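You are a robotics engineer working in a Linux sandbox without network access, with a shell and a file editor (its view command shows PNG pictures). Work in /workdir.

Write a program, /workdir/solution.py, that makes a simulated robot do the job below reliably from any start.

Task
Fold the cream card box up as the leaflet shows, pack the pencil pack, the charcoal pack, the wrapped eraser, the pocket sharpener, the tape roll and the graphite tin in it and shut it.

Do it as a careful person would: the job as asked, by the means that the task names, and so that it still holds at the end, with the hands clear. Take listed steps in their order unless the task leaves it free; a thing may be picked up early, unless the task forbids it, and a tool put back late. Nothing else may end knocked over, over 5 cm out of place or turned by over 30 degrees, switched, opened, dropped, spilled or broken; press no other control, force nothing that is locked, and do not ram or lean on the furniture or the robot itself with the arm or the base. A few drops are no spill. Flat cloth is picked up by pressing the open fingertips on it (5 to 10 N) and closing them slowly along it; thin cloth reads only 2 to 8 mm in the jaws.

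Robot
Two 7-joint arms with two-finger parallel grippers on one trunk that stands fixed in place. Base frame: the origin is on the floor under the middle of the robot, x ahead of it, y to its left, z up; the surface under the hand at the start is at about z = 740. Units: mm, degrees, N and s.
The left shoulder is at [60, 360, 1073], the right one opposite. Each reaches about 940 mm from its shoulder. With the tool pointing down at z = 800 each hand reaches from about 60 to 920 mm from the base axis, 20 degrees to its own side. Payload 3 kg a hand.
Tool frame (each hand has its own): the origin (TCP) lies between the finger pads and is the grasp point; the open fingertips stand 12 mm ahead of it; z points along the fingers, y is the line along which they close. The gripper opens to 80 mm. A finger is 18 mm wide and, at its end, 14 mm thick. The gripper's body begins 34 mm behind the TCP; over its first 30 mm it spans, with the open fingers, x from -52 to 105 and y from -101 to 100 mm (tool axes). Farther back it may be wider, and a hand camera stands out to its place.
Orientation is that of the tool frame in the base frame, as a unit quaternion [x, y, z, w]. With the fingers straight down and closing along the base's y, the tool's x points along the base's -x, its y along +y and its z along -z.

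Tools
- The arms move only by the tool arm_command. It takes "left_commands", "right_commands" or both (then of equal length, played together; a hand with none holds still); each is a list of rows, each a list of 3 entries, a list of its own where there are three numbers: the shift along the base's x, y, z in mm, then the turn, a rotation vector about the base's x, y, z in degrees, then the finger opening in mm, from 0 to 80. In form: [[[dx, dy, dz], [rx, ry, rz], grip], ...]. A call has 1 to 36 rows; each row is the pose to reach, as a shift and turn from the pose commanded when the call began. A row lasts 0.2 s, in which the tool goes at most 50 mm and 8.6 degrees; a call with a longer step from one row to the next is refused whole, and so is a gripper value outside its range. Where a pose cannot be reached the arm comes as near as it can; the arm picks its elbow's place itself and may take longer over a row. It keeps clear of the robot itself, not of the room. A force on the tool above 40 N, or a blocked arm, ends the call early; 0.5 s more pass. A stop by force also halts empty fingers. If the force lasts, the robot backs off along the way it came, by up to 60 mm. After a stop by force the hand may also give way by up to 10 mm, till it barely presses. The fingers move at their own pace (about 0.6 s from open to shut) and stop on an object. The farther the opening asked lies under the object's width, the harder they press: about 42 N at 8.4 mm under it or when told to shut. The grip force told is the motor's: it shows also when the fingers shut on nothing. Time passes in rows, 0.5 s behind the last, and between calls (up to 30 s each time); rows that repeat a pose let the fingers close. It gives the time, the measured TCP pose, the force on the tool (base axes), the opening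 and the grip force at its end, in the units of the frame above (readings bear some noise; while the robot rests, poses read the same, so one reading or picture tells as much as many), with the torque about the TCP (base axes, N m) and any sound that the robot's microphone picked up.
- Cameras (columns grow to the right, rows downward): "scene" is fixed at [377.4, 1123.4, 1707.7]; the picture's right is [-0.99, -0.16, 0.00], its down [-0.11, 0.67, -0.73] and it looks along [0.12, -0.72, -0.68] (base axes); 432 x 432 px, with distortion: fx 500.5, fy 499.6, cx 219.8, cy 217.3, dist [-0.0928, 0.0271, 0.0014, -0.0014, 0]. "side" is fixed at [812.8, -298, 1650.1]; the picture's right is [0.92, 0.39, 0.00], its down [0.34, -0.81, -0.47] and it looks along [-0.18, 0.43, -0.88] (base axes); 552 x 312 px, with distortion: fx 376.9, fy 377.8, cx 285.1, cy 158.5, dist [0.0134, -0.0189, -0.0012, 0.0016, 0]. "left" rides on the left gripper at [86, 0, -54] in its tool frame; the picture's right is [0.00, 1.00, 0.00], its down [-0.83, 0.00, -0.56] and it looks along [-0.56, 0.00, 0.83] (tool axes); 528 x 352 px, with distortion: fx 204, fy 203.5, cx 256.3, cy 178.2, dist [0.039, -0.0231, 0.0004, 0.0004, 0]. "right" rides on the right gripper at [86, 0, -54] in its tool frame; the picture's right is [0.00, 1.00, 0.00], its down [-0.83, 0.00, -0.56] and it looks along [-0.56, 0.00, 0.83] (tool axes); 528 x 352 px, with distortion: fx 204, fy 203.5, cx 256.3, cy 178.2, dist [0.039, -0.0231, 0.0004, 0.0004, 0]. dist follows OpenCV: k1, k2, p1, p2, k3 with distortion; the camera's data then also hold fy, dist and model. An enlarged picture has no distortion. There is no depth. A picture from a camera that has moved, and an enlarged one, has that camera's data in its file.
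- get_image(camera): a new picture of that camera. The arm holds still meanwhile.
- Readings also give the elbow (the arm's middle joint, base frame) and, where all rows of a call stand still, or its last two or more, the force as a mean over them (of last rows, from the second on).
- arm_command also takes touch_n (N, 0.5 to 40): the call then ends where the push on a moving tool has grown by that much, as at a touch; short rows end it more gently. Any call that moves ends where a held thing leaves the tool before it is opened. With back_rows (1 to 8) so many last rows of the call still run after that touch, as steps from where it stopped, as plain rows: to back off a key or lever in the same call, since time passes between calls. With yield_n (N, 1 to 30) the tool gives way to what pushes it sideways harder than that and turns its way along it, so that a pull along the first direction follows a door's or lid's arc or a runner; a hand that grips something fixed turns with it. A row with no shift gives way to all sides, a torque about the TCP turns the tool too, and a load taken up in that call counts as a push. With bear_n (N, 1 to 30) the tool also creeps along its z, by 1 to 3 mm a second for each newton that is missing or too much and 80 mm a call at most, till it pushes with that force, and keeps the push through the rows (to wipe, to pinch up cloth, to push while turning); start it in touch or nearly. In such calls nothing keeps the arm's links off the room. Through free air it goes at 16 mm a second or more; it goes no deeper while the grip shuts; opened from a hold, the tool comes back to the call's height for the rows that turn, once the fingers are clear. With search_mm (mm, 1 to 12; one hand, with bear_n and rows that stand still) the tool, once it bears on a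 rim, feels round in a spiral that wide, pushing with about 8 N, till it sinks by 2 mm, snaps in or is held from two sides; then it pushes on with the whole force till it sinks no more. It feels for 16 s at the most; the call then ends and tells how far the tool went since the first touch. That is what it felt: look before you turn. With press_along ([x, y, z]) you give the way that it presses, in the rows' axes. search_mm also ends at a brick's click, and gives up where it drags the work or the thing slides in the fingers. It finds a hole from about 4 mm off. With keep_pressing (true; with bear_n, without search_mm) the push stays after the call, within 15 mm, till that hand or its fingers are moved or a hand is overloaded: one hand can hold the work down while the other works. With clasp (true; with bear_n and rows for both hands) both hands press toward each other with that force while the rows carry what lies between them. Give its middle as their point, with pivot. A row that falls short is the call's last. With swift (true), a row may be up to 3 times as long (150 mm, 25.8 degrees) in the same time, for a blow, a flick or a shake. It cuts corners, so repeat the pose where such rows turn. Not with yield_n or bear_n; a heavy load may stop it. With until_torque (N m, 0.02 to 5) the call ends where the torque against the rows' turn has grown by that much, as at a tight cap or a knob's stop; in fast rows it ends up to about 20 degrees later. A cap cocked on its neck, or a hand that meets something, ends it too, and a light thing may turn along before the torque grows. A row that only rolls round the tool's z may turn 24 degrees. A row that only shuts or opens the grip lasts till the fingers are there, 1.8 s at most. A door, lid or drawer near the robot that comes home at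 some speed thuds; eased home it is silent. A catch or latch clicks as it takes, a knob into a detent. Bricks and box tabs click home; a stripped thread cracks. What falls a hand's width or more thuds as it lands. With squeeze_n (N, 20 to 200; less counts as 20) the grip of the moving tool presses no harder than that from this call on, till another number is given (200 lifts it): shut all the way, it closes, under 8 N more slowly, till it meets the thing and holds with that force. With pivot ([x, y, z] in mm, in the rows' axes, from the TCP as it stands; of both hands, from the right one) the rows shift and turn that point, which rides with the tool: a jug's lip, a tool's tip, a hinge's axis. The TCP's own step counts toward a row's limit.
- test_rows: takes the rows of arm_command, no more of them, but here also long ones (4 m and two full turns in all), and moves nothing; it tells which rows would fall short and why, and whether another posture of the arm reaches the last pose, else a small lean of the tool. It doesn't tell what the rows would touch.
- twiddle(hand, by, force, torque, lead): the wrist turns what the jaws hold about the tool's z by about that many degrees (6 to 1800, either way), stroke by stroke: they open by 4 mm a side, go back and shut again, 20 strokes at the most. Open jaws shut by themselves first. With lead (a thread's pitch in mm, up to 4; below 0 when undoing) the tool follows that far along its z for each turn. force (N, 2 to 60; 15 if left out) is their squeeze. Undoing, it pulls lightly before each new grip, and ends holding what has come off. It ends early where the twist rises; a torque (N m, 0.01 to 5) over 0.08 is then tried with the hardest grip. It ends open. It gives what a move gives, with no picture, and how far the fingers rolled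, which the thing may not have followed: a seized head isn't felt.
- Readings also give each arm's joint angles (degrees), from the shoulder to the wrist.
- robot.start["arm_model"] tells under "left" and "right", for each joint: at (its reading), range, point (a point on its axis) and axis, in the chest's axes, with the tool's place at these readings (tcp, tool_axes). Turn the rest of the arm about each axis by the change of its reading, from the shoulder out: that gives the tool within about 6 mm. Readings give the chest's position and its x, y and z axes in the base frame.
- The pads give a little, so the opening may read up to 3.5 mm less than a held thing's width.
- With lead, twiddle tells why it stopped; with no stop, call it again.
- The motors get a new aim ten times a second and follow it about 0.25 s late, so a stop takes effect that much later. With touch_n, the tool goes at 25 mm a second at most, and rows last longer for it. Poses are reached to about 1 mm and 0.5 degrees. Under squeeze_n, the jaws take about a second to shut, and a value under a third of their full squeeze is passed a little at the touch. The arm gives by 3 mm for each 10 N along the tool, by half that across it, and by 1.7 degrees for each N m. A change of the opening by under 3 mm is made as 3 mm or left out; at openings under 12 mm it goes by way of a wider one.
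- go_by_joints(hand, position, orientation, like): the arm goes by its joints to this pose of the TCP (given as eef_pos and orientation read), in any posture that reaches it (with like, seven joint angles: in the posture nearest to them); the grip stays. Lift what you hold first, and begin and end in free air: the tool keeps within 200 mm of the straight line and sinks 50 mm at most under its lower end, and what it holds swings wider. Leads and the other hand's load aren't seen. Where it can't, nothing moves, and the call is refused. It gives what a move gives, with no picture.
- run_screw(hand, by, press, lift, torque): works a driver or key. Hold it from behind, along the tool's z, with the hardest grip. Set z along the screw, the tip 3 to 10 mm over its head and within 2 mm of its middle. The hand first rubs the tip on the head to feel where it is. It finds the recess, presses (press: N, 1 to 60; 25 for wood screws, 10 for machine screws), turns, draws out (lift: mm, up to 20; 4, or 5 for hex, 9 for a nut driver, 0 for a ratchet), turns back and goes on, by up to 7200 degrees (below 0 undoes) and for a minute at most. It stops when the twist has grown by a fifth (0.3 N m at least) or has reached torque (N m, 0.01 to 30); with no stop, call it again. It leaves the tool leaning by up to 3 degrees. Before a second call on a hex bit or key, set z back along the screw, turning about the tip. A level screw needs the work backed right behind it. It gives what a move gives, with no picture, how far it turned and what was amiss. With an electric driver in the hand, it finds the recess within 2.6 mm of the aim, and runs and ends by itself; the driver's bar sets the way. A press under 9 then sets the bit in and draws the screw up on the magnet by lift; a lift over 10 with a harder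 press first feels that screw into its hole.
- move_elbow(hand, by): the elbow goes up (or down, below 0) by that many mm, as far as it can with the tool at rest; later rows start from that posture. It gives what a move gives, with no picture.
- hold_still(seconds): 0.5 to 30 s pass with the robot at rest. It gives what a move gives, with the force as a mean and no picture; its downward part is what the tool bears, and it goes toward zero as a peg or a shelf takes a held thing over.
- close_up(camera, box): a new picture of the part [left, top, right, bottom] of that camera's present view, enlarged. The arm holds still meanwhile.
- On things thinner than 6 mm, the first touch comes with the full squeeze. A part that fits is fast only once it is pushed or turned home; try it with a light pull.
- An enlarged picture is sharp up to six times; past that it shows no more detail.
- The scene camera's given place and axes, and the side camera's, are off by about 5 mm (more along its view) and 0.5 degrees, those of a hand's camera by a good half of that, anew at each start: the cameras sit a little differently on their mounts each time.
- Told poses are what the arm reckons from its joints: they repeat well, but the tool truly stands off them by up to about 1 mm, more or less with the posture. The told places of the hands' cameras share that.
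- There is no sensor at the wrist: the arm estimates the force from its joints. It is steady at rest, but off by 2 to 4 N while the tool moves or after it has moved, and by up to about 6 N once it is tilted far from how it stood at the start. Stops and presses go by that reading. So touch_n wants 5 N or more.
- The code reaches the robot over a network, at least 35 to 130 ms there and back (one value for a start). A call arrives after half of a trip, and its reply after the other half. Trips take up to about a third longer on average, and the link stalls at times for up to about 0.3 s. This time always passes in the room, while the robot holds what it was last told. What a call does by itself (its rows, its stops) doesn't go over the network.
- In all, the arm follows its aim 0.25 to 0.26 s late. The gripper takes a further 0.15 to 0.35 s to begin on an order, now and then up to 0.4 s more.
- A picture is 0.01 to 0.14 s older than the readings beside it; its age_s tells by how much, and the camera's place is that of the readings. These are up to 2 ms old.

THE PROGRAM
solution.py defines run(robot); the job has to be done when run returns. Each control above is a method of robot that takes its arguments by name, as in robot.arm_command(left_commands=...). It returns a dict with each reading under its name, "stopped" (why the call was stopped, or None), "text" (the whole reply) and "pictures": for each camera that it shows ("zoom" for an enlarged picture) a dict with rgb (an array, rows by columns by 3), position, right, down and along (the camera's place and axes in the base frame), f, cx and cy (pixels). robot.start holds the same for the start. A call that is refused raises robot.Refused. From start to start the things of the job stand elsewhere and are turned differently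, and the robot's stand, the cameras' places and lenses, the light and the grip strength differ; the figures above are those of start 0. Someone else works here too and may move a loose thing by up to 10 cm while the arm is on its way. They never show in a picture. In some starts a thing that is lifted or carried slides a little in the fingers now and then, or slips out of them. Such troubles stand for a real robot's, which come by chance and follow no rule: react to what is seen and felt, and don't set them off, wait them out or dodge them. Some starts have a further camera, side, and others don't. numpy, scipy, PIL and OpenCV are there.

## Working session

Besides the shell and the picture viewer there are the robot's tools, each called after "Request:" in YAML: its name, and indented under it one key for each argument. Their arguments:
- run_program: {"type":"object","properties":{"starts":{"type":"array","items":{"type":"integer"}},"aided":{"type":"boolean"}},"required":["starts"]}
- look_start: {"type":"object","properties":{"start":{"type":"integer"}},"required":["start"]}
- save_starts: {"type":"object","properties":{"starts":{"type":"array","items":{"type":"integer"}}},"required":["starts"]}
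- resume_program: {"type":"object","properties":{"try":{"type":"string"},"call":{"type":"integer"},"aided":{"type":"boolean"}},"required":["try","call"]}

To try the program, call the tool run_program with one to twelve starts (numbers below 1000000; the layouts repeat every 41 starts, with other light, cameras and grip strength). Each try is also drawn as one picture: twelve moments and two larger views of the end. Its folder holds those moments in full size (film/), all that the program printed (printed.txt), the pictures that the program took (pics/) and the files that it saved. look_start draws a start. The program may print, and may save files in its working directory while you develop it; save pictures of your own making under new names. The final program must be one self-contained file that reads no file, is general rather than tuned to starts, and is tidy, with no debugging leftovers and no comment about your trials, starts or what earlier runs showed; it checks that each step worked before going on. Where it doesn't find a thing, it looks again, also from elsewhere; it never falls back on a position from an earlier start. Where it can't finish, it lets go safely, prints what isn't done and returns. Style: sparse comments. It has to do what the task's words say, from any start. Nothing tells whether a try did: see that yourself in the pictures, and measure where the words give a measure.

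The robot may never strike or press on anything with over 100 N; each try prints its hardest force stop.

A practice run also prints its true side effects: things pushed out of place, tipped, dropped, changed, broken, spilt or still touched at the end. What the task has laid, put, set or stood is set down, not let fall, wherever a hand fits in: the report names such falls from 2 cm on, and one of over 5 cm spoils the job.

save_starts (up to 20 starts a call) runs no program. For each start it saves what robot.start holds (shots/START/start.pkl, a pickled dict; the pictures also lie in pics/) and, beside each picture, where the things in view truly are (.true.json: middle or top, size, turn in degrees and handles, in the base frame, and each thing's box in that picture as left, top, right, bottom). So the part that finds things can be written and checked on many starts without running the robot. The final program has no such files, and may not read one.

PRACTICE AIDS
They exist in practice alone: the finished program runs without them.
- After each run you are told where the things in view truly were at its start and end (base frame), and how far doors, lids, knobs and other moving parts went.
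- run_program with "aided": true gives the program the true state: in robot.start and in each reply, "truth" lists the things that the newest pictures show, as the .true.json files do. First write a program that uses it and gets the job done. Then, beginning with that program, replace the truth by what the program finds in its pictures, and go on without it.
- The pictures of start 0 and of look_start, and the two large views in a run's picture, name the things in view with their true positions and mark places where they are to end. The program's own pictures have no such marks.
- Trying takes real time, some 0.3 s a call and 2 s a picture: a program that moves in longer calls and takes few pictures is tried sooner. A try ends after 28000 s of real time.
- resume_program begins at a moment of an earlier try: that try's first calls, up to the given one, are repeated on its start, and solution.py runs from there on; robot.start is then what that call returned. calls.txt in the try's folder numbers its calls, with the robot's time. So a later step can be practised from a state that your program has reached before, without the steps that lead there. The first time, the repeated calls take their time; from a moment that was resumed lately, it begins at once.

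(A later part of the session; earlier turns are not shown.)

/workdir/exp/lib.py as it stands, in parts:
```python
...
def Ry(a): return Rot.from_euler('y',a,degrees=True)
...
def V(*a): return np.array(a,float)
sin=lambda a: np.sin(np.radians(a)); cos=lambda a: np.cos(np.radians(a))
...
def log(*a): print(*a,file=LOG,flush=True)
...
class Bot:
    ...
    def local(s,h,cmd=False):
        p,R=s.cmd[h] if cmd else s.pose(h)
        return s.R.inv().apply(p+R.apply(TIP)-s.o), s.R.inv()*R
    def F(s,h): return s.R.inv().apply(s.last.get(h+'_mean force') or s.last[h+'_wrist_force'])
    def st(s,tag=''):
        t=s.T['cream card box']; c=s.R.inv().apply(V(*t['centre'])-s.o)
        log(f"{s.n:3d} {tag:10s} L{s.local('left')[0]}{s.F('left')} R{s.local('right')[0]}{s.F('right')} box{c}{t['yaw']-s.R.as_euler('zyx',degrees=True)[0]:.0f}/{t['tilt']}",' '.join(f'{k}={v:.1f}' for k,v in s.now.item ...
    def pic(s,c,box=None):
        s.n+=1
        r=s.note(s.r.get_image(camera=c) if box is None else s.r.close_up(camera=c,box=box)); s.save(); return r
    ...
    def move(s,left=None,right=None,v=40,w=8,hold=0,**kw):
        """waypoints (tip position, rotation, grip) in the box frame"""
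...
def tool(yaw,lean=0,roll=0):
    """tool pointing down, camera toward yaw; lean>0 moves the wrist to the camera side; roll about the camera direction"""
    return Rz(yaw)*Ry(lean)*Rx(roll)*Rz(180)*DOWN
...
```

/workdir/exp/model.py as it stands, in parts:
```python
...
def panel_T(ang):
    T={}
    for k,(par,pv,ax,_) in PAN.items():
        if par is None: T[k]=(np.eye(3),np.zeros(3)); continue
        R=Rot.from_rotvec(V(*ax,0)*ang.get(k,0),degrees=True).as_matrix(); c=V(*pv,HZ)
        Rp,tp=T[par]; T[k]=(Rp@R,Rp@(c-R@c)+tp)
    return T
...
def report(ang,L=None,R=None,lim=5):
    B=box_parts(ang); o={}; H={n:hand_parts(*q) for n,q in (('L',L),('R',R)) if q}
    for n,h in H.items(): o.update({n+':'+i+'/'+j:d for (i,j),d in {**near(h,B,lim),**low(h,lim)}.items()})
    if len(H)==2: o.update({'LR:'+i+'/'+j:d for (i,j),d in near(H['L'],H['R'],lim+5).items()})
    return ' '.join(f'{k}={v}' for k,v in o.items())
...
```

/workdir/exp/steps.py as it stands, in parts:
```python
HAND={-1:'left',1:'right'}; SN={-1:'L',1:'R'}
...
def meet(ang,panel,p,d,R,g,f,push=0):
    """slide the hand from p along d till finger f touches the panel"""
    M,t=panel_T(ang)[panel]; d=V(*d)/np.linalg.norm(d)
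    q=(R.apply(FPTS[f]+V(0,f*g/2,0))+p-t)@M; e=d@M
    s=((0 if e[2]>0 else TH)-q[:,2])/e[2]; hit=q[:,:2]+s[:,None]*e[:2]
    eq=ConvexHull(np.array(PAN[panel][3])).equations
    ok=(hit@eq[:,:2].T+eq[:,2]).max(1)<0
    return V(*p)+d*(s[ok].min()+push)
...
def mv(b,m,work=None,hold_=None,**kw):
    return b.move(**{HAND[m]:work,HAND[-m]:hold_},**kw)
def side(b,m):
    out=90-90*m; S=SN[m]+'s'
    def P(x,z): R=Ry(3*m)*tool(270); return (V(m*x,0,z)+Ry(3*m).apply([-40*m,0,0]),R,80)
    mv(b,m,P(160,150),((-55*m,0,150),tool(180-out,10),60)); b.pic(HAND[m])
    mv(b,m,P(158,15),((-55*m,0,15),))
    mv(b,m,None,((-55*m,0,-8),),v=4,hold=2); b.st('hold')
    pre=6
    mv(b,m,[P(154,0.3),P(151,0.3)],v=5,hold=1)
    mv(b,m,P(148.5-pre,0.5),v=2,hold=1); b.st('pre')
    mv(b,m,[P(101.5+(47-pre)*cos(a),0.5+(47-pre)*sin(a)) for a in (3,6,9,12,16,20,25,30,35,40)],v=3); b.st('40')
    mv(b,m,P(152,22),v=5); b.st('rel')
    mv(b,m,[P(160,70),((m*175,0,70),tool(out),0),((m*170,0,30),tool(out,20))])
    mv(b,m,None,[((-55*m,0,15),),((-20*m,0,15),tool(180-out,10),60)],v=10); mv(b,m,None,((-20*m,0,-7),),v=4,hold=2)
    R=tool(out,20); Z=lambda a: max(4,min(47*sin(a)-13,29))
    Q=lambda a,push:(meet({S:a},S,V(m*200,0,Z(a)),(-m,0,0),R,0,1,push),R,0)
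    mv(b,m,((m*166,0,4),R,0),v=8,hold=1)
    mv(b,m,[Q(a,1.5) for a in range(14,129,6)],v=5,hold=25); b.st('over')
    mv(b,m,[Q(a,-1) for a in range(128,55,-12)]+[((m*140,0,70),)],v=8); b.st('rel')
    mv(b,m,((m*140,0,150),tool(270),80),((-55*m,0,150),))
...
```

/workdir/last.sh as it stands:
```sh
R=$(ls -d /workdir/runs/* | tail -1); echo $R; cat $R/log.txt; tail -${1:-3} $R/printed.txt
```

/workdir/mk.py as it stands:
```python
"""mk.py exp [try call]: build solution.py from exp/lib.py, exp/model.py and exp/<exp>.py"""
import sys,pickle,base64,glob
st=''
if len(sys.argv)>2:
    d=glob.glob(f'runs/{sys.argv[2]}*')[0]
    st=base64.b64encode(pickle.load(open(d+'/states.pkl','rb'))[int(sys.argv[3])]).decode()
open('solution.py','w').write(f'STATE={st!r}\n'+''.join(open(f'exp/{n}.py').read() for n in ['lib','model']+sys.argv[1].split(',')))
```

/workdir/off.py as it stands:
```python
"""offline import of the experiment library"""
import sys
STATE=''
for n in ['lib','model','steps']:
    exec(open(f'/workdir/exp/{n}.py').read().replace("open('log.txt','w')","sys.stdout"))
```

Request:
run_program:
  starts: [2]
  aided: true

```text
start 2: the program crashed; ended at 134 s after 57 calls; force stops 0; side effects: set box is still touched; picture: runs/023_start2/film.png
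truly, at the start (base frame, mm): cream card box middle [540.0, 159.0, 741.0], turned -94.0 degrees; pencil pack middle [459.0, -186.0, 753.0], turned 105.0 degrees; cream card box inside top [542.0, 159.0, 743.0], turned -94.0 degrees; charcoal pack middle [521.0, -179.0, 753.0], turned 105.0 degrees; wrapped eraser middle [590.0, -200.0, 753.0], turned 105.0 degrees; pocket sharpener middle [565.0, -108.0, 755.0], turned 105.0 degrees; tape roll middle [652.0, -184.0, 754.0], turned 105.0 degrees; graphite tin middle [627.0, -91.0, 754.0], turned 105.0 degrees; cream card box back wall middle [640.0, 152.0, 741.0], turned to -0.0 degrees (shut 90.0, open 0.0); goods tray middle [551.0, -161.0, 746.0], turned 105.0 degrees; cream card box lid middle [735.0, 147.0, 741.0], turned to 0.0 degrees (shut 90.0, open 0.0); cream card box left back ear middle [647.0, 277.0, 741.0], turned to 0.0 degrees (shut 90.0, open 0.0); cream card box right back ear middle [632.0, 28.0, 741.0], turned to 0.0 degrees (shut 90.0, open 0.0); cream card box left side middle [548.0, 284.0, 741.0], turned to 0.0 degrees (shut 90.0, open 0.0); cream card box right side middle [532.0, 34.0, 741.0], turned to 0.0 degrees (shut 90.0, open 0.0); cream card box left lid wing middle [745.0, 261.0, 741.0], turned to 0.0 degrees (shut 90.0, open 0.0)
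truly, at the end (base frame, mm): cream card box middle [569.0, 114.0, 741.0], turned -110.0 degrees; pencil pack middle [453.0, -202.0, 753.0], turned 98.0 degrees; cream card box inside top [571.0, 113.0, 743.0], turned -110.0 degrees; charcoal pack middle [516.0, -203.0, 753.0], turned 98.0 degrees; wrapped eraser middle [581.0, -232.0, 753.0], turned 98.0 degrees; pocket sharpener middle [567.0, -136.0, 755.0], turned 98.0 degrees; tape roll middle [645.0, -223.0, 754.0], turned 98.0 degrees; graphite tin middle [631.0, -128.0, 754.0], turned 98.0 degrees; cream card box left side middle [606.0, 215.0, 764.0], turned to 75.0 degrees (shut 90.0, open 0.0); cream card box front wall middle [475.0, 148.0, 742.0], turned to 0.0 degrees (shut 90.0, open 0.0); cream card box back wall middle [663.0, 79.0, 741.0], turned to 0.0 degrees (shut 90.0, open 0.0); cream card box left front ear middle [509.0, 241.0, 767.0], turned to 18.1 degrees (shut 90.0, open 0.0); cream card box left back ear middle [700.0, 181.0, 764.0], turned to -0.5 degrees (shut 90.0, open 0.0); cream card box wall top middle [450.0, 158.0, 742.0], turned to 0.7 degrees (shut 90.0, open 0.0); cream card box inner wall middle [425.0, 167.0, 742.0], turned to 1.3 degrees (shut 90.0, open 0.0); cream card box right side middle [526.0, -4.0, 742.0], turned to 0.2 degrees (shut 90.0, open 0.0)
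truly, parts that move: cream card box back wall turns from 90 (shut) to 0 (open) degrees: -0 at the start, -0 to 1.8 on the way, 0 at the end; cream card box lid turns from 90 (shut) to 0 (open) degrees: 0 at the start, 0 to 0 on the way, 0 at the end; cream card box left back ear turns from 90 (shut) to 0 (open) degrees: 0 at the start, -0.5 to 0 on the way, -0.5 at the end; cream card box right back ear turns from 90 (shut) to 0 (open) degrees: 0 at the start, 0 to 0.9 on the way, 0.9 at the end; cream card box left side turns from 90 (shut) to 0 (open) degrees: 0 at the start, 0 to 129.6 on the way, 75 at the end; cream card box right side turns from 90 (shut) to 0 (open) degrees: 0 at the start, 0 to 0.2 on the way, 0.2 at the end; cream card box left lid wing turns from 90 (shut) to 0 (open) degrees: 0 at the start, 0 to 0 on the way, 0 at the end; cream card box left front ear turns from 90 (shut) to 0 (open) degrees: -0 at the start, -0 to 25.5 on the way, 18.1 at the end
Traceback (most recent call last):
  File "solution.py", line 230, in run
    ears(b,1); b.frame()
    ~~~~^^^^^
  File "solution.py", line 223, in ears
    for e in (-1,1): ear(b,m,e,**kw)
                     ~~~^^^^^^^^^^^^
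  File "solution.py", line 210, in ear
    p0=Q(0,-9)[0]
       ~^^^^^^
  File "solution.py", line 209, in Q
    return (meet(ang,E,p+V(m*(g/2+7),0,0)-30*n,n,R,g,m,push),R,g)
            ~~~~^^^^^^^^^^^^^^^^^^^^^^^^^^^^^^^^^^^^^^^^^^^^
  File "solution.py", line 179, in meet
    return V(*p)+d*(s[ok].min()+push)
                    ~~~~~~~~~^^
ValueError: zero-size array to reduction operation minimum which has no identity
```

```bash
cd /workdir; sh last.sh
```

```text
/workdir/runs/023_start2
  4 hold       L[-117.8   -0.3   17.4][0.4 1.  0.8] R[54.9 -0.   3.5][ 7.6 -7.7 22.2] box[0. 0. 1.]0/0 
  6 pre        L[-108.1   -0.3    2.7][-11.9   1.1   0.9] R[54.8  0.2  3.5][ 7.3 -7.5 22.4] box[-0.1  1.   1. ]0/0 
  7 40         L[-99.    0.2  30.8][-14.9  -0.    5.3] R[54.9  0.4  3.5][ 7.9 -7.  22. ] box[-0.1  1.   1. ]0/0 Ls=36.8
  8 rel        L[-111.3   -0.4   24.4][1.2 1.1 0.1] R[54.9  0.4  3.5][ 7.3 -6.8 21.9] box[-0.1  1.   1. ]0/0 Ls=13.1
 14 over       L[-89.8   0.3  25.6][-1.9  0.1  4.5] R[19.9  0.5  3.6][ 3.7 -3.3 17.9] box[-0.1  1.   1. ]0/0 Ls=129.6
 15 rel        L[-140.    -1.2   69.4][ 0.4  0.  -0.5] R[19.9  0.6  3.6][ 3.2 -2.4 16.8] box[-0.1  1.   1. ]0/0 Ls=74.9
 20 hold       L[-54.9   0.1   4.3][-1.  -9.9 33.8] R[118.5  -1.   18.1][-0.6 -1.2 -1.3] box[0. 0. 1.]0/0 Ls=74.9
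 22 pre        L[-55.3   0.7   4.2][-2.  -8.3 32.9] R[107.6   0.1   2.2][10.  -2.1  1.4] box[-0.1  1.   1. ]1/0 Ls=74.9
 23 40         L[-55.3   0.9   4.2][-1.8 -7.9 33. ] R[92.6 -0.5 29.5][-1.8 -0.3 -2.3] box[-1.1  0.9  1. ]1/0 Ls=74.9
 24 rel        L[-55.3   1.    4.2][-1.9 -7.6 32.7] R[112.4  -0.4  24.7][-1.   0.5 -0.4] box[-0.1  1.   1. ]1/0 Ls=74.9
 30 over       L[-19.4   0.7   4.2][-0.9 -8.  30.9] R[90.  -0.3 23.5][-0.7  0.9  0.1] box[-0.1  2.   1. ]1/0 Ls=74.9
 31 rel        L[-19.4   0.8   4.2][-0.9 -7.4 30.4] R[140.    0.1  69.7][ 0.5 -0.6 -2.2] box[-0.1  2.   1. ]1/0 Ls=74.9
 36 hold       L[-124.3   -0.3  149.8][1.  0.8 0.4] R[41.6  0.7  2.2][ 3.1 -1.2  9.7] box[0. 0. 1.]0/0 Ls=74.9
 38 LF45       L[-134.9 -114.1   22.1][-2.1  0.2  1.6] R[41.6  0.8  2.2][ 2.3 -0.8  9.7] box[0. 0. 1.]0/0 LF=14.7 Ls=94.2
 39 LF90       L[-113.8  -90.4   22.5][-19.6 -14.3   8.9] R[46.3  6.7  5.5][12.7  7.7 15.7] box[13.2 11.9  4. ]-4/2 LF=21.4 fw=-7.3 bw=1.8 Ls=110.8 wt=3.4 iw=2.2
 40 LF135      L[-110.3  -64.8   22.9][ -9.9 -13.2   6.6] R[44.7  5.8  3.9][ 7.4  6.9 13.6] box[33.4 24.4  3. ]-11/1 LF=23.1 fw=-3.8 Ls=102.2 wt=2.3 bw=0.9 iw=1.4
 41 astride    L[-107.3  -46.    22.5][-11.7 -11.7   7.8] R[44.6  6.3  3.9][ 6.5  7.4 13.3] box[44.  30.1  3. ]-16/1 LF=23.3 fw=-3.7 wt=2.3 Ls=101.8 bw=0.9 iw=1.4
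 42 pinch      L[-103.7  -42.2   22. ][-1.8 -0.9  1.7] R[42.6  2.8  2. ][ 4.   3.2 11.1] box[43.  30.1  1. ]-16/0 LF=14.9 Ls=88.6 iw=1.4
    grip 11.6 0.1
 44 rel        L[-104.2  -42.5   81.8][0.9 1.  0.7] R[42.3  2.6  2.1][ 3.3  1.9 10.7] box[43.1 29.1  1. ]-16/0 LF=18.1 fw=0.3 wt=1.3 Ls=75.0 Rs=0.2 iw=1.3
 46 LB45       L[-133.5  112.6   22.3][-1.4  0.9  0.9] R[42.2  2.6  2.1][ 2.9  1.9 10.5] box[43.1 29.1  1. ]-16/0 fw=0.3 Ls=75.0 wt=1.3 LB=-0.5 Rs=0.2 iw=1.3 LF=18.1
 47 LB90       L[-108.1   84.    22.1][0.1 1.2 1.6] R[41.9  2.3  2.1][ 3.3  1.6 11.4] box[43.1 29.1  1. ]-16/0 Ls=75.0 fw=0.3 wt=1.3 LB=-0.5 Rs=0.2 LF=18.1 iw=1.3
 48 LB135      L[-107.9   60.4   22.7][0.1 1.4 1.2] R[41.9  2.3  2.1][ 2.5  2.3 10.1] box[43.1 29.1  1. ]-16/0 Ls=84.5 fw=0.3 wt=1.3 LF=18.1 Rs=0.2 LB=-0.5 iw=1.3
 49 astride    L[-103.8   42.2   22.4][-0.   3.   1.3] R[41.9  2.3  2.1][ 3.2  1.1 11.7] box[43.1 29.1  1. ]-16/0 Ls=95.6 LF=18.1 wt=0.8 Rs=0.2 iw=1.3 LB=-0.5
 50 pinch      L[-103.7   42.    21.5][0.6 1.7 2.2] R[41.8  2.3  2.1][ 2.9  1.6 11. ] box[43.1 29.1  1. ]-16/0 Ls=75.0 LF=18.1 wt=0.8 Rs=0.2 iw=1.3 LB=-0.5
    grip 11.2 0.0
 52 rel        L[-104.1   41.8   81.6][ 0.5  0.6 -0.3] R[41.8  2.3  2.1][ 2.3  2.  10.1] box[43.1 29.1  1. ]-16/0 Ls=75.0 wt=0.7 LF=18.1 Rs=0.2 iw=1.3
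 57 hold       L[-41.6   0.5   3.3][ 1.  -3.4 15.2] R[124.9   0.2 149.7][-0.9 -0.5 -1.4] box[0. 0. 1.]0/0 Ls=75.0 LF=18.1 LB=-0.5 wt=0.7 iw=1.3 Rs=0.2
    return umr_minimum(a, axis, None, out, keepdims, initial, where)
ValueError: zero-size array to reduction operation minimum which has no identity
```

```bash
cd /workdir
python3 - <<'EOF'
s=open('exp/lib.py').read()
s=s.replace("    def pic(s,c,box=None):","    def err(s,h): return np.round((s.local(h)[1]*s.local(h,True)[1].inv()).as_rotvec(degrees=True),1)\n    def pic(s,c,box=None):")
open('exp/lib.py','w').write(s)
s=open('exp/steps.py').read()
s=s[:s.index('def side(b,m)')]+'''
def press(b,h,p,R,g,force):
    """set the fingertips on the card at p and press"""
    b.move(**{h:(V(*p)+V(0,0,14),R,g)},hold=2); f0=b.F(h)
    q=V(*p)+V(0,0,2.6-force/3.5)
    for i in range(3):
        b.move(**{h:(q,)},v=4,hold=2); f=b.F(h)-f0
        if abs(f[2]-force)<3 and np.hypot(*f[:2])<3: break
        q=q+V(f[0]/4,f[1]/4,(f[2]-force)/2.5)
    b.st('press')
def lift(b,h,hinge,u,L,Rg,pre,top,t=2.5):
    """hinge: point on the hinge, u: outward unit vector"""
    tilt=Rot.from_rotvec(np.cross(V(0,0,1),u)*t,degrees=True); R=tilt*Rg
    P=lambda r,z:(V(*hinge)+u*r+V(0,0,z)-tilt.apply(u*40),R,80)
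    b.move(**{h:P(L+8,12)},hold=2); f0=b.F(h)
    b.move(**{h:[P(L+6,2),P(L+3,-1)]},v=4,hold=2); b.st('table'); log('     err',b.err(h))
    r=L-pre/3.2
    for i in range(3):
        b.move(**{h:P(r,-1)},v=2,hold=2); f=(b.F(h)-f0)@u; b.st('pre'); log('     err',b.err(h),round(r-L,1))
        if f>pre-1.5: break
        r-=(pre-f)/2.5
    b.move(**{h:[P(r*cos(a),-1+(r+1)*sin(a)) for a in np.linspace(0,top,11)[1:]]},v=3,hold=2); b.st('lifted'); log('     err',b.err(h))
    ok=(b.F(h)-f0)@u>5
    b.move(**{h:[P(L+5,L*sin(top)*.8),P(L+10,70)]},v=6); b.st('rel')
    return ok
def side(b,m):
    out=90-90*m; S=SN[m]+'s'; w,h=HAND[m],HAND[-m]
    mv(b,m,((m*120,0,150),tool(270),80),((-55*m,0,150),tool(180-out,10),60)); b.pic(w)
    press(b,h,(-55*m,0,1.5),tool(180-out,10),60,26)
    for i in range(3):
        if lift(b,w,(m*101.5,0,0),V(m,0,0),47,tool(270),15+2*i,40): break
    mv(b,m,[((m*175,0,70),tool(out),0),((m*170,0,30),tool(out,20))])
    mv(b,m,None,((-55*m,0,15),),v=10); press(b,h,(-20*m,0,1.5),tool(180-out,10),60,18)
    R=tool(out,20); Z=lambda a: max(4,min(47*sin(a)-13,29))
    Q=lambda a,push:(meet({S:a},S,V(m*200,0,Z(a)),(-m,0,0),R,0,1,push),R,0)
    mv(b,m,((m*166,0,4),R,0),v=8,hold=1)
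    mv(b,m,[Q(a,1.5) for a in range(14,129,6)],v=5,hold=25); b.st('over')
    mv(b,m,[Q(a,-1) for a in range(128,55,-12)]+[((m*140,0,70),)],v=8); b.st('rel')
    mv(b,m,((m*140,0,150),tool(270),80),((-55*m,0,150),))
def ear(b,m,e,top=154,hold=5,r=42,sa=82):
    """e=-1 front, +1 back"""
    S=SN[m]+'s'; E=SN[m]+('F' if e<0 else 'B')
    def Q(a,g,up=0,sa=sa):
        M,t=panel_T({S:sa,E:a})[E]
        return (M@V(m*(132+up),e*(73.2+r),HZ)+t,Rot.from_matrix(M)*Ry(90*m)*tool(-90*e),g)
    b.move(**{HAND[m]:(V(m*120,e*115,130),tool(-90*e+(0 if e>0 else 0)),40)})
    b.move(**{HAND[m]:[Q(0,40,50,78),Q(0,40,0,78)]},v=20)
    b.move(**{HAND[m]:Q(0,0,0,78)},hold=3); b.st('grip')
    for A in ((15,30,45),(60,75,90),(105,120,135),(145,top)):
        b.move(**{HAND[m]:[Q(a,0) for a in A]},w=7.5,hold=1+(hold if A[-1]==top else 0)); b.st(f'{E}{A[-1]}')
    b.move(**{HAND[m]:[Q(a,0) for a in (135,120,105,88)]},w=8,hold=1); b.st('back')
    b.move(**{HAND[m]:Q(88,30)},hold=3); b.move(**{HAND[m]:Q(88,30,70)},v=20); b.st('rel')
def ears(b,m,**kw):
    out=90-90*m
    mv(b,m,((m*125,0,150),tool(270),80),((-62*m,0,150),tool(180-out),60)); b.pic(HAND[m])
    press(b,HAND[-m],(-62*m,0,0),tool(180-out),60,14)
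    for e in (1,-1):
        if e<0: mv(b,m,((m*135,0,130),tool(out),40))
        ear(b,m,e,**kw)
    mv(b,m,((m*125,0,150),tool(out)),((-62*m,0,150),))
'''
open('exp/steps.py','w').write(s)
EOF
python3 - <<'EOF'
from off import *
for m in (-1,1):
  for e in (-1,1):
    S=SN[m]+'s'; E=SN[m]+('F' if e<0 else 'B'); r=42
    def Q(a,g,up=0,sa=82):
        M,t=panel_T({S:sa,E:a})[E]
        return (M@V(m*(132+up),e*(73.2+r),HZ)+t,Rot.from_matrix(M)*Ry(90*m)*tool(-90*e),g)
    for a in (0,45,90,120,154):
        q=Q(a,2.6); H=((-62*m,0,3),tool(90+90*m),60)
        print(m,e,a,q[0],np.round(q[1].apply([1,0,0]),2),np.round(q[1].apply([0,0,1]),2),report({'Ls':82,'Rs':82,E:a},*((q,H) if m<0 else (H,q)),lim=8).replace('R:f+/base=0.4 R:f-/base=0.4 R:f+/table=3.0 R:f-/table=3.0','').replace('L:f+/base=0.4 L:f-/base=0.4 L:f+/table=3.0 L:f-/table=3.0',''))
EOF
python3 mk.py steps,e5
```

```text
-1 -1 0 [-105.7 -115.2   31.5] [0. 1. 0.] [ 0.1  0.  -1. ] L:f+/LF=-0.0 L:f-/LF=-0.0 
-1 -1 45 [ -76.3 -102.9   35.6] [-0.7  0.7 -0.1] [ 0.1 -0.  -1. ] L:f+/LF=-0.0 L:f-/LF=-0.0 
-1 -1 90 [-64.2 -73.2  37.3] [-1.   0.  -0.1] [ 0.1 -0.  -1. ] L:f+/LF=-0.0 L:f-/LF=-0.0 
-1 -1 120 [-69.7 -52.2  36.6] [-0.9 -0.5 -0.1] [ 0.1 -0.  -1. ] L:f+/LF=-0.0 L:f-/LF=-0.0 
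-1 -1 154 [-87.5 -35.5  34.1] [-0.4 -0.9 -0.1] [ 0.1 -0.  -1. ] L:f+/Ls=-4.0 L:f+/LF=-0.0 L:f-/LF=-0.0 
-1 1 0 [-105.7  115.2   31.5] [ 0. -1.  0.] [ 0.1  0.  -1. ] L:f+/LB=-0.0 L:f-/LB=-0.0 
-1 1 45 [-76.3 102.9  35.6] [-0.7 -0.7 -0.1] [ 0.1  0.  -1. ] L:f+/LB=-0.0 L:f-/LB=0.0 
-1 1 90 [-64.2  73.2  37.3] [-1.  -0.  -0.1] [ 0.1  0.  -1. ] L:f+/LB=-0.0 L:f-/LB=-0.0 
-1 1 120 [-69.7  52.2  36.6] [-0.9  0.5 -0.1] [ 0.1  0.  -1. ] L:f+/LB=-0.0 L:f-/LB=-0.0 
-1 1 154 [-87.5  35.5  34.1] [-0.4  0.9 -0.1] [ 0.1  0.  -1. ] L:f+/LB=-0.0 L:f-/Ls=-4.0 L:f-/LB=-0.0 
1 -1 0 [ 105.7 -115.2   31.5] [ 0.  1. -0.] [-0.1  0.  -1. ]  R:f+/RF=-0.0 R:f-/RF=-0.0
1 -1 45 [  76.3 -102.9   35.6] [ 0.7  0.7 -0.1] [-0.1 -0.  -1. ]  R:f+/RF=-0.0 R:f-/RF=-0.0
1 -1 90 [ 64.2 -73.2  37.3] [ 1.   0.  -0.1] [-0.1 -0.  -1. ]  R:f+/RF=-0.0 R:f-/RF=-0.0
1 -1 120 [ 69.7 -52.2  36.6] [ 0.9 -0.5 -0.1] [-0.1 -0.  -1. ]  R:f+/RF=-0.0 R:f-/RF=-0.0
1 -1 154 [ 87.5 -35.5  34.1] [ 0.4 -0.9 -0.1] [-0.1 -0.  -1. ]  R:f+/RF=-0.0 R:f-/Rs=-4.0 R:f-/RF=-0.0
1 1 0 [105.7 115.2  31.5] [ 0. -1. -0.] [-0.1  0.  -1. ]  R:f+/RB=-0.0 R:f-/RB=-0.0
1 1 45 [ 76.3 102.9  35.6] [ 0.7 -0.7 -0.1] [-0.1  0.  -1. ]  R:f+/RB=0.0 R:f-/RB=-0.0
1 1 90 [64.2 73.2 37.3] [ 1.  -0.  -0.1] [-0.1  0.  -1. ]  R:f+/RB=-0.0 R:f-/RB=-0.0
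1 1 120 [69.7 52.2 36.6] [ 0.9  0.5 -0.1] [-0.1  0.  -1. ]  R:f+/RB=-0.0 R:f-/RB=-0.0
1 1 154 [87.5 35.5 34.1] [ 0.4  0.9 -0.1] [-0.1  0.  -1. ]  R:f+/Rs=-4.0 R:f+/RB=-0.0 R:f-/RB=-0.0
```

```bash
cd /workdir; sed -i 's/top=154,hold=5,r=42,sa=82/top=152,hold=5,r=46,sa=82/; s/m\*(132+up)/m*(128+up)/' exp/steps.py; python3 mk.py steps,e5
```

```text
(no output)
```

Request:
run_program:
  starts: [2]
  aided: true

```text
start 2: the program crashed; ended at 203 s after 97 calls; force stops 0; side effects: set box is still touched; set box left front ear is still touched; picture: runs/024_start2/film.png
truly, at the start (base frame, mm): cream card box middle [540.0, 159.0, 741.0], turned -94.0 degrees; pencil pack middle [459.0, -186.0, 753.0], turned 105.0 degrees; cream card box inside top [542.0, 159.0, 743.0], turned -94.0 degrees; charcoal pack middle [521.0, -179.0, 753.0], turned 105.0 degrees; wrapped eraser middle [590.0, -200.0, 753.0], turned 105.0 degrees; pocket sharpener middle [565.0, -108.0, 755.0], turned 105.0 degrees; tape roll middle [652.0, -184.0, 754.0], turned 105.0 degrees; graphite tin middle [627.0, -91.0, 754.0], turned 105.0 degrees; cream card box back wall middle [640.0, 152.0, 741.0], turned to -0.0 degrees (shut 90.0, open 0.0); goods tray middle [551.0, -161.0, 746.0], turned 105.0 degrees; cream card box lid middle [735.0, 147.0, 741.0], turned to 0.0 degrees (shut 90.0, open 0.0); cream card box left back ear middle [647.0, 277.0, 741.0], turned to 0.0 degrees (shut 90.0, open 0.0); cream card box right back ear middle [632.0, 28.0, 741.0], turned to 0.0 degrees (shut 90.0, open 0.0); cream card box left side middle [548.0, 284.0, 741.0], turned to 0.0 degrees (shut 90.0, open 0.0); cream card box right side middle [532.0,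 34.0, 741.0], turned to 0.0 degrees (shut 90.0, open 0.0); cream card box left lid wing middle [745.0, 261.0, 741.0], turned to 0.0 degrees (shut 90.0, open 0.0)
truly, at the end (base frame, mm): cream card box middle [542.0, 162.0, 741.0], turned -95.0 degrees; pencil pack middle [459.0, -186.0, 753.0], turned 105.0 degrees; cream card box inside top [544.0, 162.0, 743.0], turned -95.0 degrees; charcoal pack middle [521.0, -179.0, 753.0], turned 105.0 degrees; wrapped eraser middle [590.0, -200.0, 753.0], turned 105.0 degrees; pocket sharpener middle [565.0, -108.0, 755.0], turned 105.0 degrees; tape roll middle [652.0, -184.0, 754.0], turned 105.0 degrees; graphite tin middle [627.0, -91.0, 754.0], turned 105.0 degrees; cream card box left side middle [551.0, 266.0, 765.0], turned to 83.6 degrees (shut 90.0, open 0.0); cream card box left front ear middle [469.0, 244.0, 768.0], turned to 76.9 degrees (shut 90.0, open 0.0); cream card box left back ear middle [625.0, 234.0, 768.0], turned to 81.4 degrees (shut 90.0, open 0.0); cream card box front wall middle [442.0, 170.0, 742.0], turned to 0.1 degrees (shut 90.0, open 0.0); cream card box back wall middle [642.0, 154.0, 741.0], turned to 0.0 degrees (shut 90.0, open 0.0); cream card box right front ear middle [431.0, 62.0, 764.0], turned to 0.0 degrees (shut 90.0, open 0.0); cream card box wall top middle [415.0, 173.0, 742.0], turned to -0.0 degrees (shut 90.0, open 0.0); cream card box right side middle [533.0, 53.0, 764.0], turned to 71.0 degrees (shut 90.0, open 0.0)
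truly, parts that move: cream card box back wall turns from 90 (shut) to 0 (open) degrees: -0 at the start, -0 to -0 on the way, 0 at the end; cream card box lid turns from 90 (shut) to 0 (open) degrees: 0 at the start, 0 to 0 on the way, -0 at the end; cream card box left back ear turns from 90 (shut) to 0 (open) degrees: 0 at the start, -0.3 to 151.5 on the way, 81.4 at the end; cream card box right back ear turns from 90 (shut) to 0 (open) degrees: 0 at the start, 0 to 153.2 on the way, 82.5 at the end; cream card box left side turns from 90 (shut) to 0 (open) degrees: 0 at the start, 0 to 124.1 on the way, 83.6 at the end; cream card box right side turns from 90 (shut) to 0 (open) degrees: 0 at the start, 0 to 123 on the way, 71 at the end; cream card box left lid wing turns from 90 (shut) to 0 (open) degrees: 0 at the start, 0 to 0 on the way, 0 at the end; cream card box left front ear turns from 90 (shut) to 0 (open) degrees: -0 at the start, -0 to 150.6 on the way, 76.9 at the end
Traceback (most recent call last):
  File "solution.py", line 250, in run
    ears(b,1); b.frame()
    ~~~~^^^^^
  File "solution.py", line 243, in ears
    ear(b,m,e,**kw)
    ~~~^^^^^^^^^^^^
  File "solution.py", line 230, in ear
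    b.move(**{HAND[m]:(V(m*120,e*115,130),tool(-90*e+(0 if e>0 else 0)),40)})
    ~~~~~~^^^^^^^^^^^^^^^^^^^^^^^^^^^^^^^^^^^^^^^^^^^^^^^^^^^^^^^^^^^^^^^^^^^
  File "solution.py", line 87, in move
    if s.strict and not kw.get('touch_n'): s.st('halt'); s.pic('scene'); raise SystemError('halt')
                                                                         ^^^^^^^^^^^^^^^^^^^^^^^^^
SystemError: halt
```

```bash
cd /workdir; sh last.sh
```

```text
/workdir/runs/024_start2
  6 press      L[-120.2   -0.8  150.2][0.8 0.7 0.6] R[55.9  0.6  3.5][ 0.1 -1.  22.8] box[0. 0. 1.]0/0 
  8 table      L[-112.5    0.1    2.2][-2.3  0.2  5.1] R[55.9  0.6  3.5][-0.1 -0.8 22.8] box[0. 0. 1.]0/0 
     err [-0.   0.4 -0. ]
  9 pre        L[-108.3   -0.1    2.1][-9.  -0.6  5.8] R[55.9  0.6  3.5][ 0.1 -0.7 22.8] box[0. 0. 1.]0/0 
     err [-0.1  0.7  0.3] -4.7
 10 pre        L[-108.     0.     2.1][-15.1  -0.1   5.9] R[56.   0.6  3.5][ 0.5 -0.8 22.9] box[0. 0. 1.]0/0 
     err [-0.1  0.7  0.3] -7.1
 11 lifted     L[-98.2   0.2  28.8][-14.8   1.2   4.7] R[57.8  0.6  3.6][ 4.  -1.4 24.7] box[2.  0.1 1. ]0/0 Ls=34.6
     err [-0.1  0.7  0.3]
 12 rel        L[-118.5   -0.9   71.4][1.4 0.7 1.1] R[57.7  0.6  3.6][ 3.2 -1.  24.2] box[2.  0.1 1. ]0/0 Ls=12.6
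 18 press      L[-170.    -0.1   29.9][-0.2 -0.1  0.4] R[20.2 -0.3  3.4][-0.3  0.1 15.2] box[2.  0.1 1. ]0/0 Ls=12.6
 21 over       L[-90.8   0.3  25.4][-2.6 -0.   3.5] R[20.9  0.1  3.6][ 1.5 -0.2 15.1] box[2.9 1.2 1. ]0/0 Ls=124.1
 22 rel        L[-140.3   -0.6   70. ][ 0.2  1.5 -0.2] R[20.9  0.1  3.6][ 1.7  0.  15. ] box[2.9 1.2 1. ]0/0 Ls=71.6
 29 press      L[-55.3  -0.3   4.4][ 0.2  2.1 24.2] R[120.8  -0.5 150.5][-1.2  0.5 -0.7] box[0. 0. 1.]0/0 Ls=71.5
 31 table      L[-55.3  -0.3   4.4][ 0.2  2.  24.4] R[112.2  -0.4   1.5][-0.4  1.   1.3] box[0. 0. 1.]0/0 Ls=71.5
     err [ 0.1 -0.2 -0. ]
 32 pre        L[-55.3  -0.3   4.4][-0.1  2.2 24.1] R[107.9  -1.2   1.1][ 8.1 -2.1  2.8] box[0. 0. 1.]0/0 Ls=71.5
     err [-0.2 -0.7 -0.4] -4.7
 33 pre        L[-55.7  -0.1   4.2][-1.8  1.  24.3] R[106.9  -0.3   0.9][12.4 -1.8  3.2] box[-1.1  0.9  1. ]1/0 Ls=71.5
     err [-0.2 -0.8 -0.2] -6.9
 34 lifted     L[-57.1  -0.5   4.4][-4.1 -0.9 24.4] R[92.7 -0.5 27.1][-0.2  0.6 -1.9] box[-3.1  0.8  1. ]1/0 Rs=1.1 Ls=71.5
     err [ 0.1 -0.1 -0.1]
 35 rel        L[-57.   -0.4   4.4][-4.  -0.7 23.9] R[119.1  -0.4  72.4][-0.6 -0.5 -0.8] box[-3.1  0.8  1. ]1/0 Ls=71.5 Rs=1.1
 37 table      L[-56.9  -0.4   4.4][-3.7 -0.7 24.3] R[111.6  -0.4   1.3][0.4 0.6 0.6] box[-3.1  0.8  1. ]1/0 Rs=1.1 Ls=71.5
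     err [ 0.  -0.2 -0.1]
 38 pre        L[-56.9  -0.4   4.4][-3.6 -0.5 24.2] R[105.4  -0.3   1.3][ 5.6 -0.6  0.9] box[-3.1  0.8  1. ]1/0 Rs=0.9 Ls=71.5
     err [-0.1 -0.6 -0.2] -5.3
 39 pre        L[-57.1  -0.3   4.4][-4.1 -0.  23.9] R[104.9  -0.1   0.8][15.4 -0.8  3. ] box[-3.1  0.8  1. ]1/0 Rs=0.8 Ls=71.5
     err [-0.1 -0.8 -0.4] -9.7
 40 lifted     L[-57.7   0.1   4.4][-6.1  0.  23.8] R[97.5  0.9 25.5][17.4 -1.   3.8] box[-4.1  0.7  1. ]1/0 Rs=32.8 Ls=71.5
     err [-0.2 -1.1 -0.2]
 41 rel        L[-57.6   0.1   4.4][-5.4 -0.4 24.3] R[118.6  -0.5  71.8][-1.4  0.  -2.6] box[-4.1  0.7  1. ]1/0 Ls=71.5 Rs=11.4
 46 press      L[-20.   -0.1   4.5][-0.1 -1.3 16.7] R[170.3  -0.4  30.3][ 0.1  0.8 -1.7] box[-2.1  0.9  1. ]1/0 Rs=11.4 Ls=71.5
 49 over       L[-21.2  -0.    4.3][-2.5 -0.9 15.8] R[90.1  0.4 26.1][3.3 0.9 3.9] box[-3.1  0.8  1. ]1/0 Rs=123.0 Ls=71.4
 50 rel        L[-21.2  -0.    4.3][-2.6 -1.  16.1] R[140.8  -0.3  70.3][-0.2 -0.7 -1.6] box[-3.1  0.8  1. ]1/0 Rs=70.8 Ls=71.4
 57 press      L[-125.    -0.3  150.2][0.  0.6 0.1] R[61.9  0.   2.1][ 0.8  0.2 11.7] box[0. 0. 1.]0/0 Rs=70.8 Ls=71.4
 60 grip       L[-107.1  119.    27.5][0.9 1.8 1.3] R[62.  -0.2  2.1][ 0.8  0.2 11.8] box[0. 0. 1.]0/0 LB=-0.3 Rs=70.8 Ls=78.5
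 61 LB45       L[-73.7 105.3  32.1][-2.9  1.6  0. ] R[61.9 -0.4  2.1][ 1.  -0.4 11.6] box[ 0.1 -1.   1. ]0/0 LB=45.0 Rs=70.8 Ls=82.2
 62 LB90       L[-60.1  73.2  33.8][-1.4  2.7  0.9] R[62.1 -0.4  2.1][ 1.6 -0.3 11.9] box[0. 0. 1.]0/0 LB=90.0 Rs=70.8 Ls=82.3
 63 LB135      L[-73.1  40.6  32. ][-0.2  2.1 -0.6] R[62.  -0.5  2.1][ 1.3 -0.2 11.5] box[ 0.1 -1.   1. ]0/0 LB=134.8 Rs=70.8 Ls=82.4
 64 LB152      L[-83.7  32.9  30.8][-0.1  2.   0.2] R[62.1 -0.5  2.1][ 1.5 -0.5 11.8] box[ 0.1 -1.   1. ]0/0 LB=151.5 Ls=82.2 Rs=70.8
 65 back       L[-60.2  74.3  33.9][-1.8 -0.2  1.2] R[62.  -0.5  2.1][ 1.2 -0.3 11.6] box[ 0.1 -1.   1. ]0/0 LB=88.1 Rs=70.8 Ls=82.2
 67 rel        L[-69.5  74.4 103.2][ 0.6  1.7 -0.5] R[62.1 -0.4  2.1][ 1.6 -0.2 11.6] box[ 0.1 -1.   1. ]0/0 Rs=70.8 LB=81.5 Ls=71.7
 71 grip       L[-106.9 -119.1   26.7][0.7 0.  1.6] R[62.  -0.7  2.2][-0.3 -0.2 11.2] box[ 0.1 -1.   2. ]0/0 LF=0.2 Rs=70.8 Ls=78.6
 72 LF45       L[ -73.1 -105.2   31.9][-1.4  0.2 -1. ] R[62.3 -0.5  2.3][ 1.2  0.7 11.4] box[ 0.1 -1.   2. ]0/0 LF=45.6 Rs=70.8 Ls=81.7
 73 LF90       L[-60.  -73.2  33.3][-2.8 -1.8 -0.6] R[62.5 -0.5  2.2][ 2.   0.2 11.7] box[ 0.1 -1.   1. ]0/0 LF=90.4 Rs=70.8 Ls=82.1
 74 LF135      L[-72.8 -40.2  31.3][-2.6 -1.6 -1.8] R[62.8 -0.2  2.2][ 2.1  0.6 11.7] box[0. 0. 2.]0/0 LF=135.4 Rs=70.8 Ls=82.3 LB=81.5
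 75 LF152      L[-82.5 -32.9  30. ][-0.1 -3.7  0.8] R[62.9 -0.2  2.1][ 2.1  0.9 11.6] box[1.  0.1 1. ]0/0 LF=150.6 Ls=82.4 Rs=70.8 LB=81.5
 76 back       L[-59.6 -74.1  33.4][-2.9  1.2 -0.5] R[62.8 -0.2  2.1][ 2.2  0.8 12. ] box[1.  0.1 1. ]0/0 LF=88.4 Rs=70.8 Ls=81.9
 78 rel        L[-69.  -75.2 103.1][ 1.7  0.2 -0.9] R[62.8 -0.2  2.1][ 1.5  1.7 10.5] box[0. 0. 1.]0/0 Rs=70.8 LF=81.4 Ls=71.9
 84 press      L[-61.6   0.5   3. ][ 0.  -1.3 14.4] R[124.9  -0.4 150.5][-0.3  1.7  0.2] box[-7.9 -1.4  1. ]-2/0 Ls=83.5 LB=81.5 LF=82.1 Rs=70.8
 87 grip       L[-61.2   0.5   3. ][ 0.9 -1.2 14.5] R[105.6 118.1  28.4][-0.  -0.   0.9] box[-7.9 -1.4  1. ]-2/0 RB=0.3 Ls=83.6 LB=81.5 LF=82.0 Rs=74.7
 88 RB45       L[-60.5   0.3   3.2][ 2.5 -0.3 14.1] R[ 68.5 104.6  35.6][-6.6 -1.2  3.5] box[-6.9 -2.4  1. ]-2/0 RB=44.3 Ls=83.7 LB=81.5 LF=82.0 Rs=79.0
 89 RB90       L[-59.7   1.1   3.2][ 5.9  1.7 14. ] R[53.4 69.5 38.5][-9.4 -4.4  6.5] box[-5.9 -1.3  1. ]-2/0 RB=89.5 Ls=83.7 LF=81.6 LB=81.5 Rs=79.0
 90 RB135      L[-59.4   1.1   3.5][ 6.4  3.  14.3] R[68.2 36.4 36.1][-10.1  -7.1   5.6] box[-5.1  1.7  1. ]-1/0 RB=135.9 Ls=82.0 Rs=78.3 LF=79.6 LB=81.5
 91 RB152      L[-59.8   1.    3.6][ 6.   2.8 14.9] R[80.2 28.7 33.7][-5.4 -6.5  5.5] box[-5.2  2.7  1. ]0/0 RB=153.2 Rs=78.1 Ls=81.7 LF=78.7 LB=81.5
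 92 back       L[-58.8   0.5   3.5][ 8.1  1.3 15.3] R[55.5 74.  39. ][-7.7 -1.5  6.2] box[-3.1  1.8  1. ]-1/0 RB=89.3 Ls=82.3 LF=77.6 LB=81.5 Rs=78.1
 94 rel        L[-59.5   0.5   3.5][ 5.3 -0.  15.1] R[ 69.8  74.3 103.8][-0.4 -0.4  0.5] box[-5.1  1.7  1. ]-2/0 Ls=83.1 LF=77.3 LB=81.4 RB=82.5 Rs=71.0
   >> right hand out of reach, approached as far as the arm can: row 11 (row 11: the arm would meet the other arm; short by 9.0 mm and 7.0 degrees)
 96 halt       L[-59.9   0.3   3.4][ 4.7 -0.5 14.9] R[123.1 -96.9 130. ][-0.5  1.8 -1.2] box[-5.1  1.7  1. ]-2/0 Ls=83.6 LF=76.9 LB=81.4 Rs=71.0
    if s.strict and not kw.get('touch_n'): s.st('halt'); s.pic('scene'); raise SystemError('halt')
                                                                         ^^^^^^^^^^^^^^^^^^^^^^^^^
SystemError: halt
```

View /workdir/runs/024_start2/film.png

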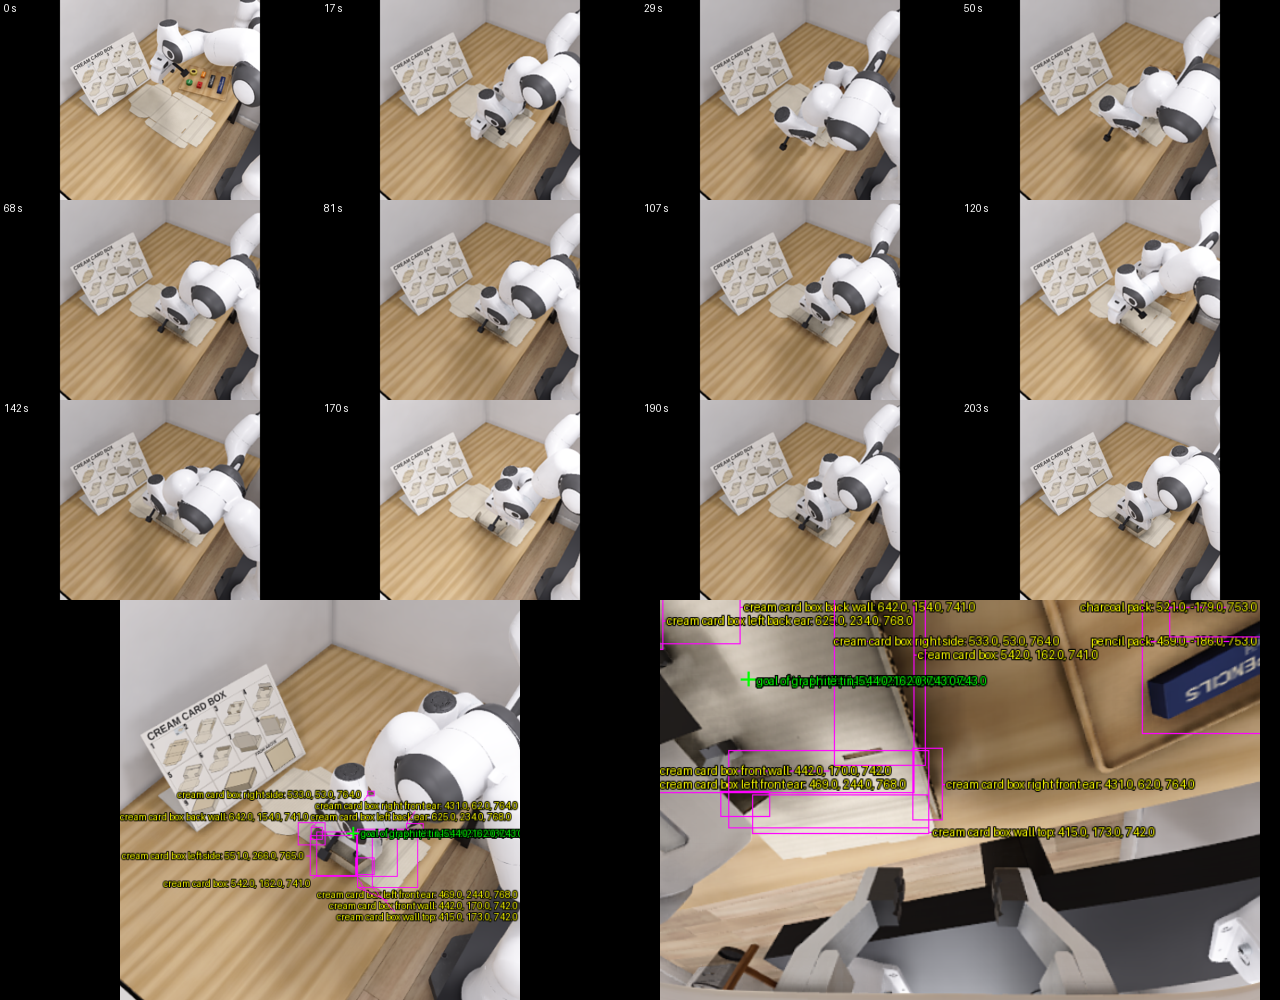

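```bash
cd /workdir; tail -3 runs/024_start2/calls.txt | cut -c1-600; python3 -c "
import pickle
s=pickle.load(open('shots/2/start.pkl','rb')); print(s.keys()); 
import pprint; pprint.pprint(s['arm_model'],width=200,compact=True)"; cat geo.py | head -40; cat lib0.py | head -30
```

```text
95 199.9 s arm_command
96 202.7 s arm_command
97 202.8 s get_image
dict_keys(['stopped', 'text', 'time_s', 'left_eef_pos', 'left_orientation', 'left_wrist_force', 'left_torque', 'left_grip_width', 'left_grasp_force', 'left_joint angles', 'left_elbow', 'right_eef_pos', 'right_orientation', 'right_wrist_force', 'right_torque', 'right_grip_width', 'right_grasp_force', 'right_joint angles', 'right_elbow', 'chest position', 'chest axes', 'pictures', 'arm_model'])
{'left': {'at': [16.12, 11.33, 3.41, 112.77, -0.84, 55.89, 19.96],
          'axis': [[0.0, 0.0, -1.0], [0.2777, 0.9607, 0.0], [-0.1888, 0.0546, -0.9805], [0.3332, 0.9428, -0.0117], [-0.7787, 0.2822, 0.5603], [0.341, 0.9401, 0.0004], [-0.0006, -0.0002, 1.0]],
          'point': [[60.0, 360.0, 0.0], [60.0, 360.0, 0.0], [119.7, 342.8, 309.8], [195.9, 315.6, 293.7], [538.7, 192.6, 146.8], [538.7, 192.6, 146.8], [621.5, 162.6, 39.9]],
          'range': [[-164.0, 164.0], [-99.0, 99.0], [-164.0, 164.0], [6.0, 174.0], [-164.0, 164.0], [-33.0, 179.0], [-209.0, 119.0]],
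          'slides': [False, False, False, False, False, False, False],
          'tcp': [621.6, 162.6, -60.1],
          'tool_axes': [[-1.0, -0.0004, -0.0006], [-0.0004, 1.0, 0.0002], [0.0006, 0.0002, -1.0]]},
 'right': {'at': [7.65, -17.67, 6.57, 151.02, 2.72, 46.66, 12.0],
           'axis': [[0.0, 0.0, 1.0], [-0.1331, 0.9911, 0.0], [-0.3008, -0.0404, 0.9528], [-0.2402, 0.9701, -0.0347], [0.7102, 0.1513, -0.6875], [-0.2086, 0.978, -0.0003], [-0.0015, -0.0006, -1.0]],
           'point': [[60.0, -360.0, 0.0], [60.0, -360.0, 0.0], [-35.0, -372.8, 301.1], [41.1, -353.0, 326.0], [368.4, -279.3, 121.8], [368.4, -279.3, 121.8], [454.3, -261.0, 14.7]],
           'range': [[-164.0, 164.0], [-99.0, 99.0], [-164.0, 164.0], [6.0, 174.0], [-164.0, 164.0], [-33.0, 179.0], [-209.0, 119.0]],
           'slides': [False, False, False, False, False, False, False],
           'tcp': [454.2, -261.0, -85.3],
           'tool_axes': [[-1.0, -0.0007, 0.0015], [-0.0007, 1.0, -0.0006], [-0.0015, -0.0006, -1.0]]}}
import json,pickle,glob,numpy as np, collections
acc=collections.defaultdict(lambda: collections.defaultdict(list))
for i in range(40):
    T={}
    for f in glob.glob(f'shots/{i}/pics/*.true.json'):
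        for t in json.load(open(f))['things']: T[t['name']]=t
    b=T['cream card box']; c=np.array(b['centre']); a=np.radians(b['yaw'])
    R=np.array([[np.cos(a),-np.sin(a),0],[np.sin(a),np.cos(a),0],[0,0,1]])
    for k,t in T.items():
        if 'cream' in k:
            for key in ['centre','pivot','top']:
                if key in t: acc[k][key].append((np.array(t[key])-c)@R)
            if 'axis' in t: acc[k]['axis'].append(np.array(t['axis'])@R)
            if 'handles' in t: acc[k]['handles'].append((np.array(t['handles'][0])-c)@R)
            if 'shut_open' in t: acc[k]['so'].append(t['shut_open'])
    if 'box leaflet' in T: print(i,T['box leaflet']['centre'],T['box leaflet']['yaw'], b['centre'],b['yaw'])
    if 'goods tray' in T:
        b=T['goods tray']; c=np.array(b['centre']); a=np.radians(b['yaw'])
        R=np.array([[np.cos(a),-np.sin(a),0],[np.sin(a),np.cos(a),0],[0,0,1]])
        for k,t in T.items():
            if 'cream' not in k and 'leaf' not in k: acc[k]['c'].append((np.array(t['centre'])-c)@R)
for k,v in acc.items():
    print(k)
    for key,l in v.items(): print('    ',key,len(l),np.round(np.mean(l,0),1),np.round(np.std(l,0),1))
import numpy as np, cv2
from scipy.spatial.transform import Rotation as Rot
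```

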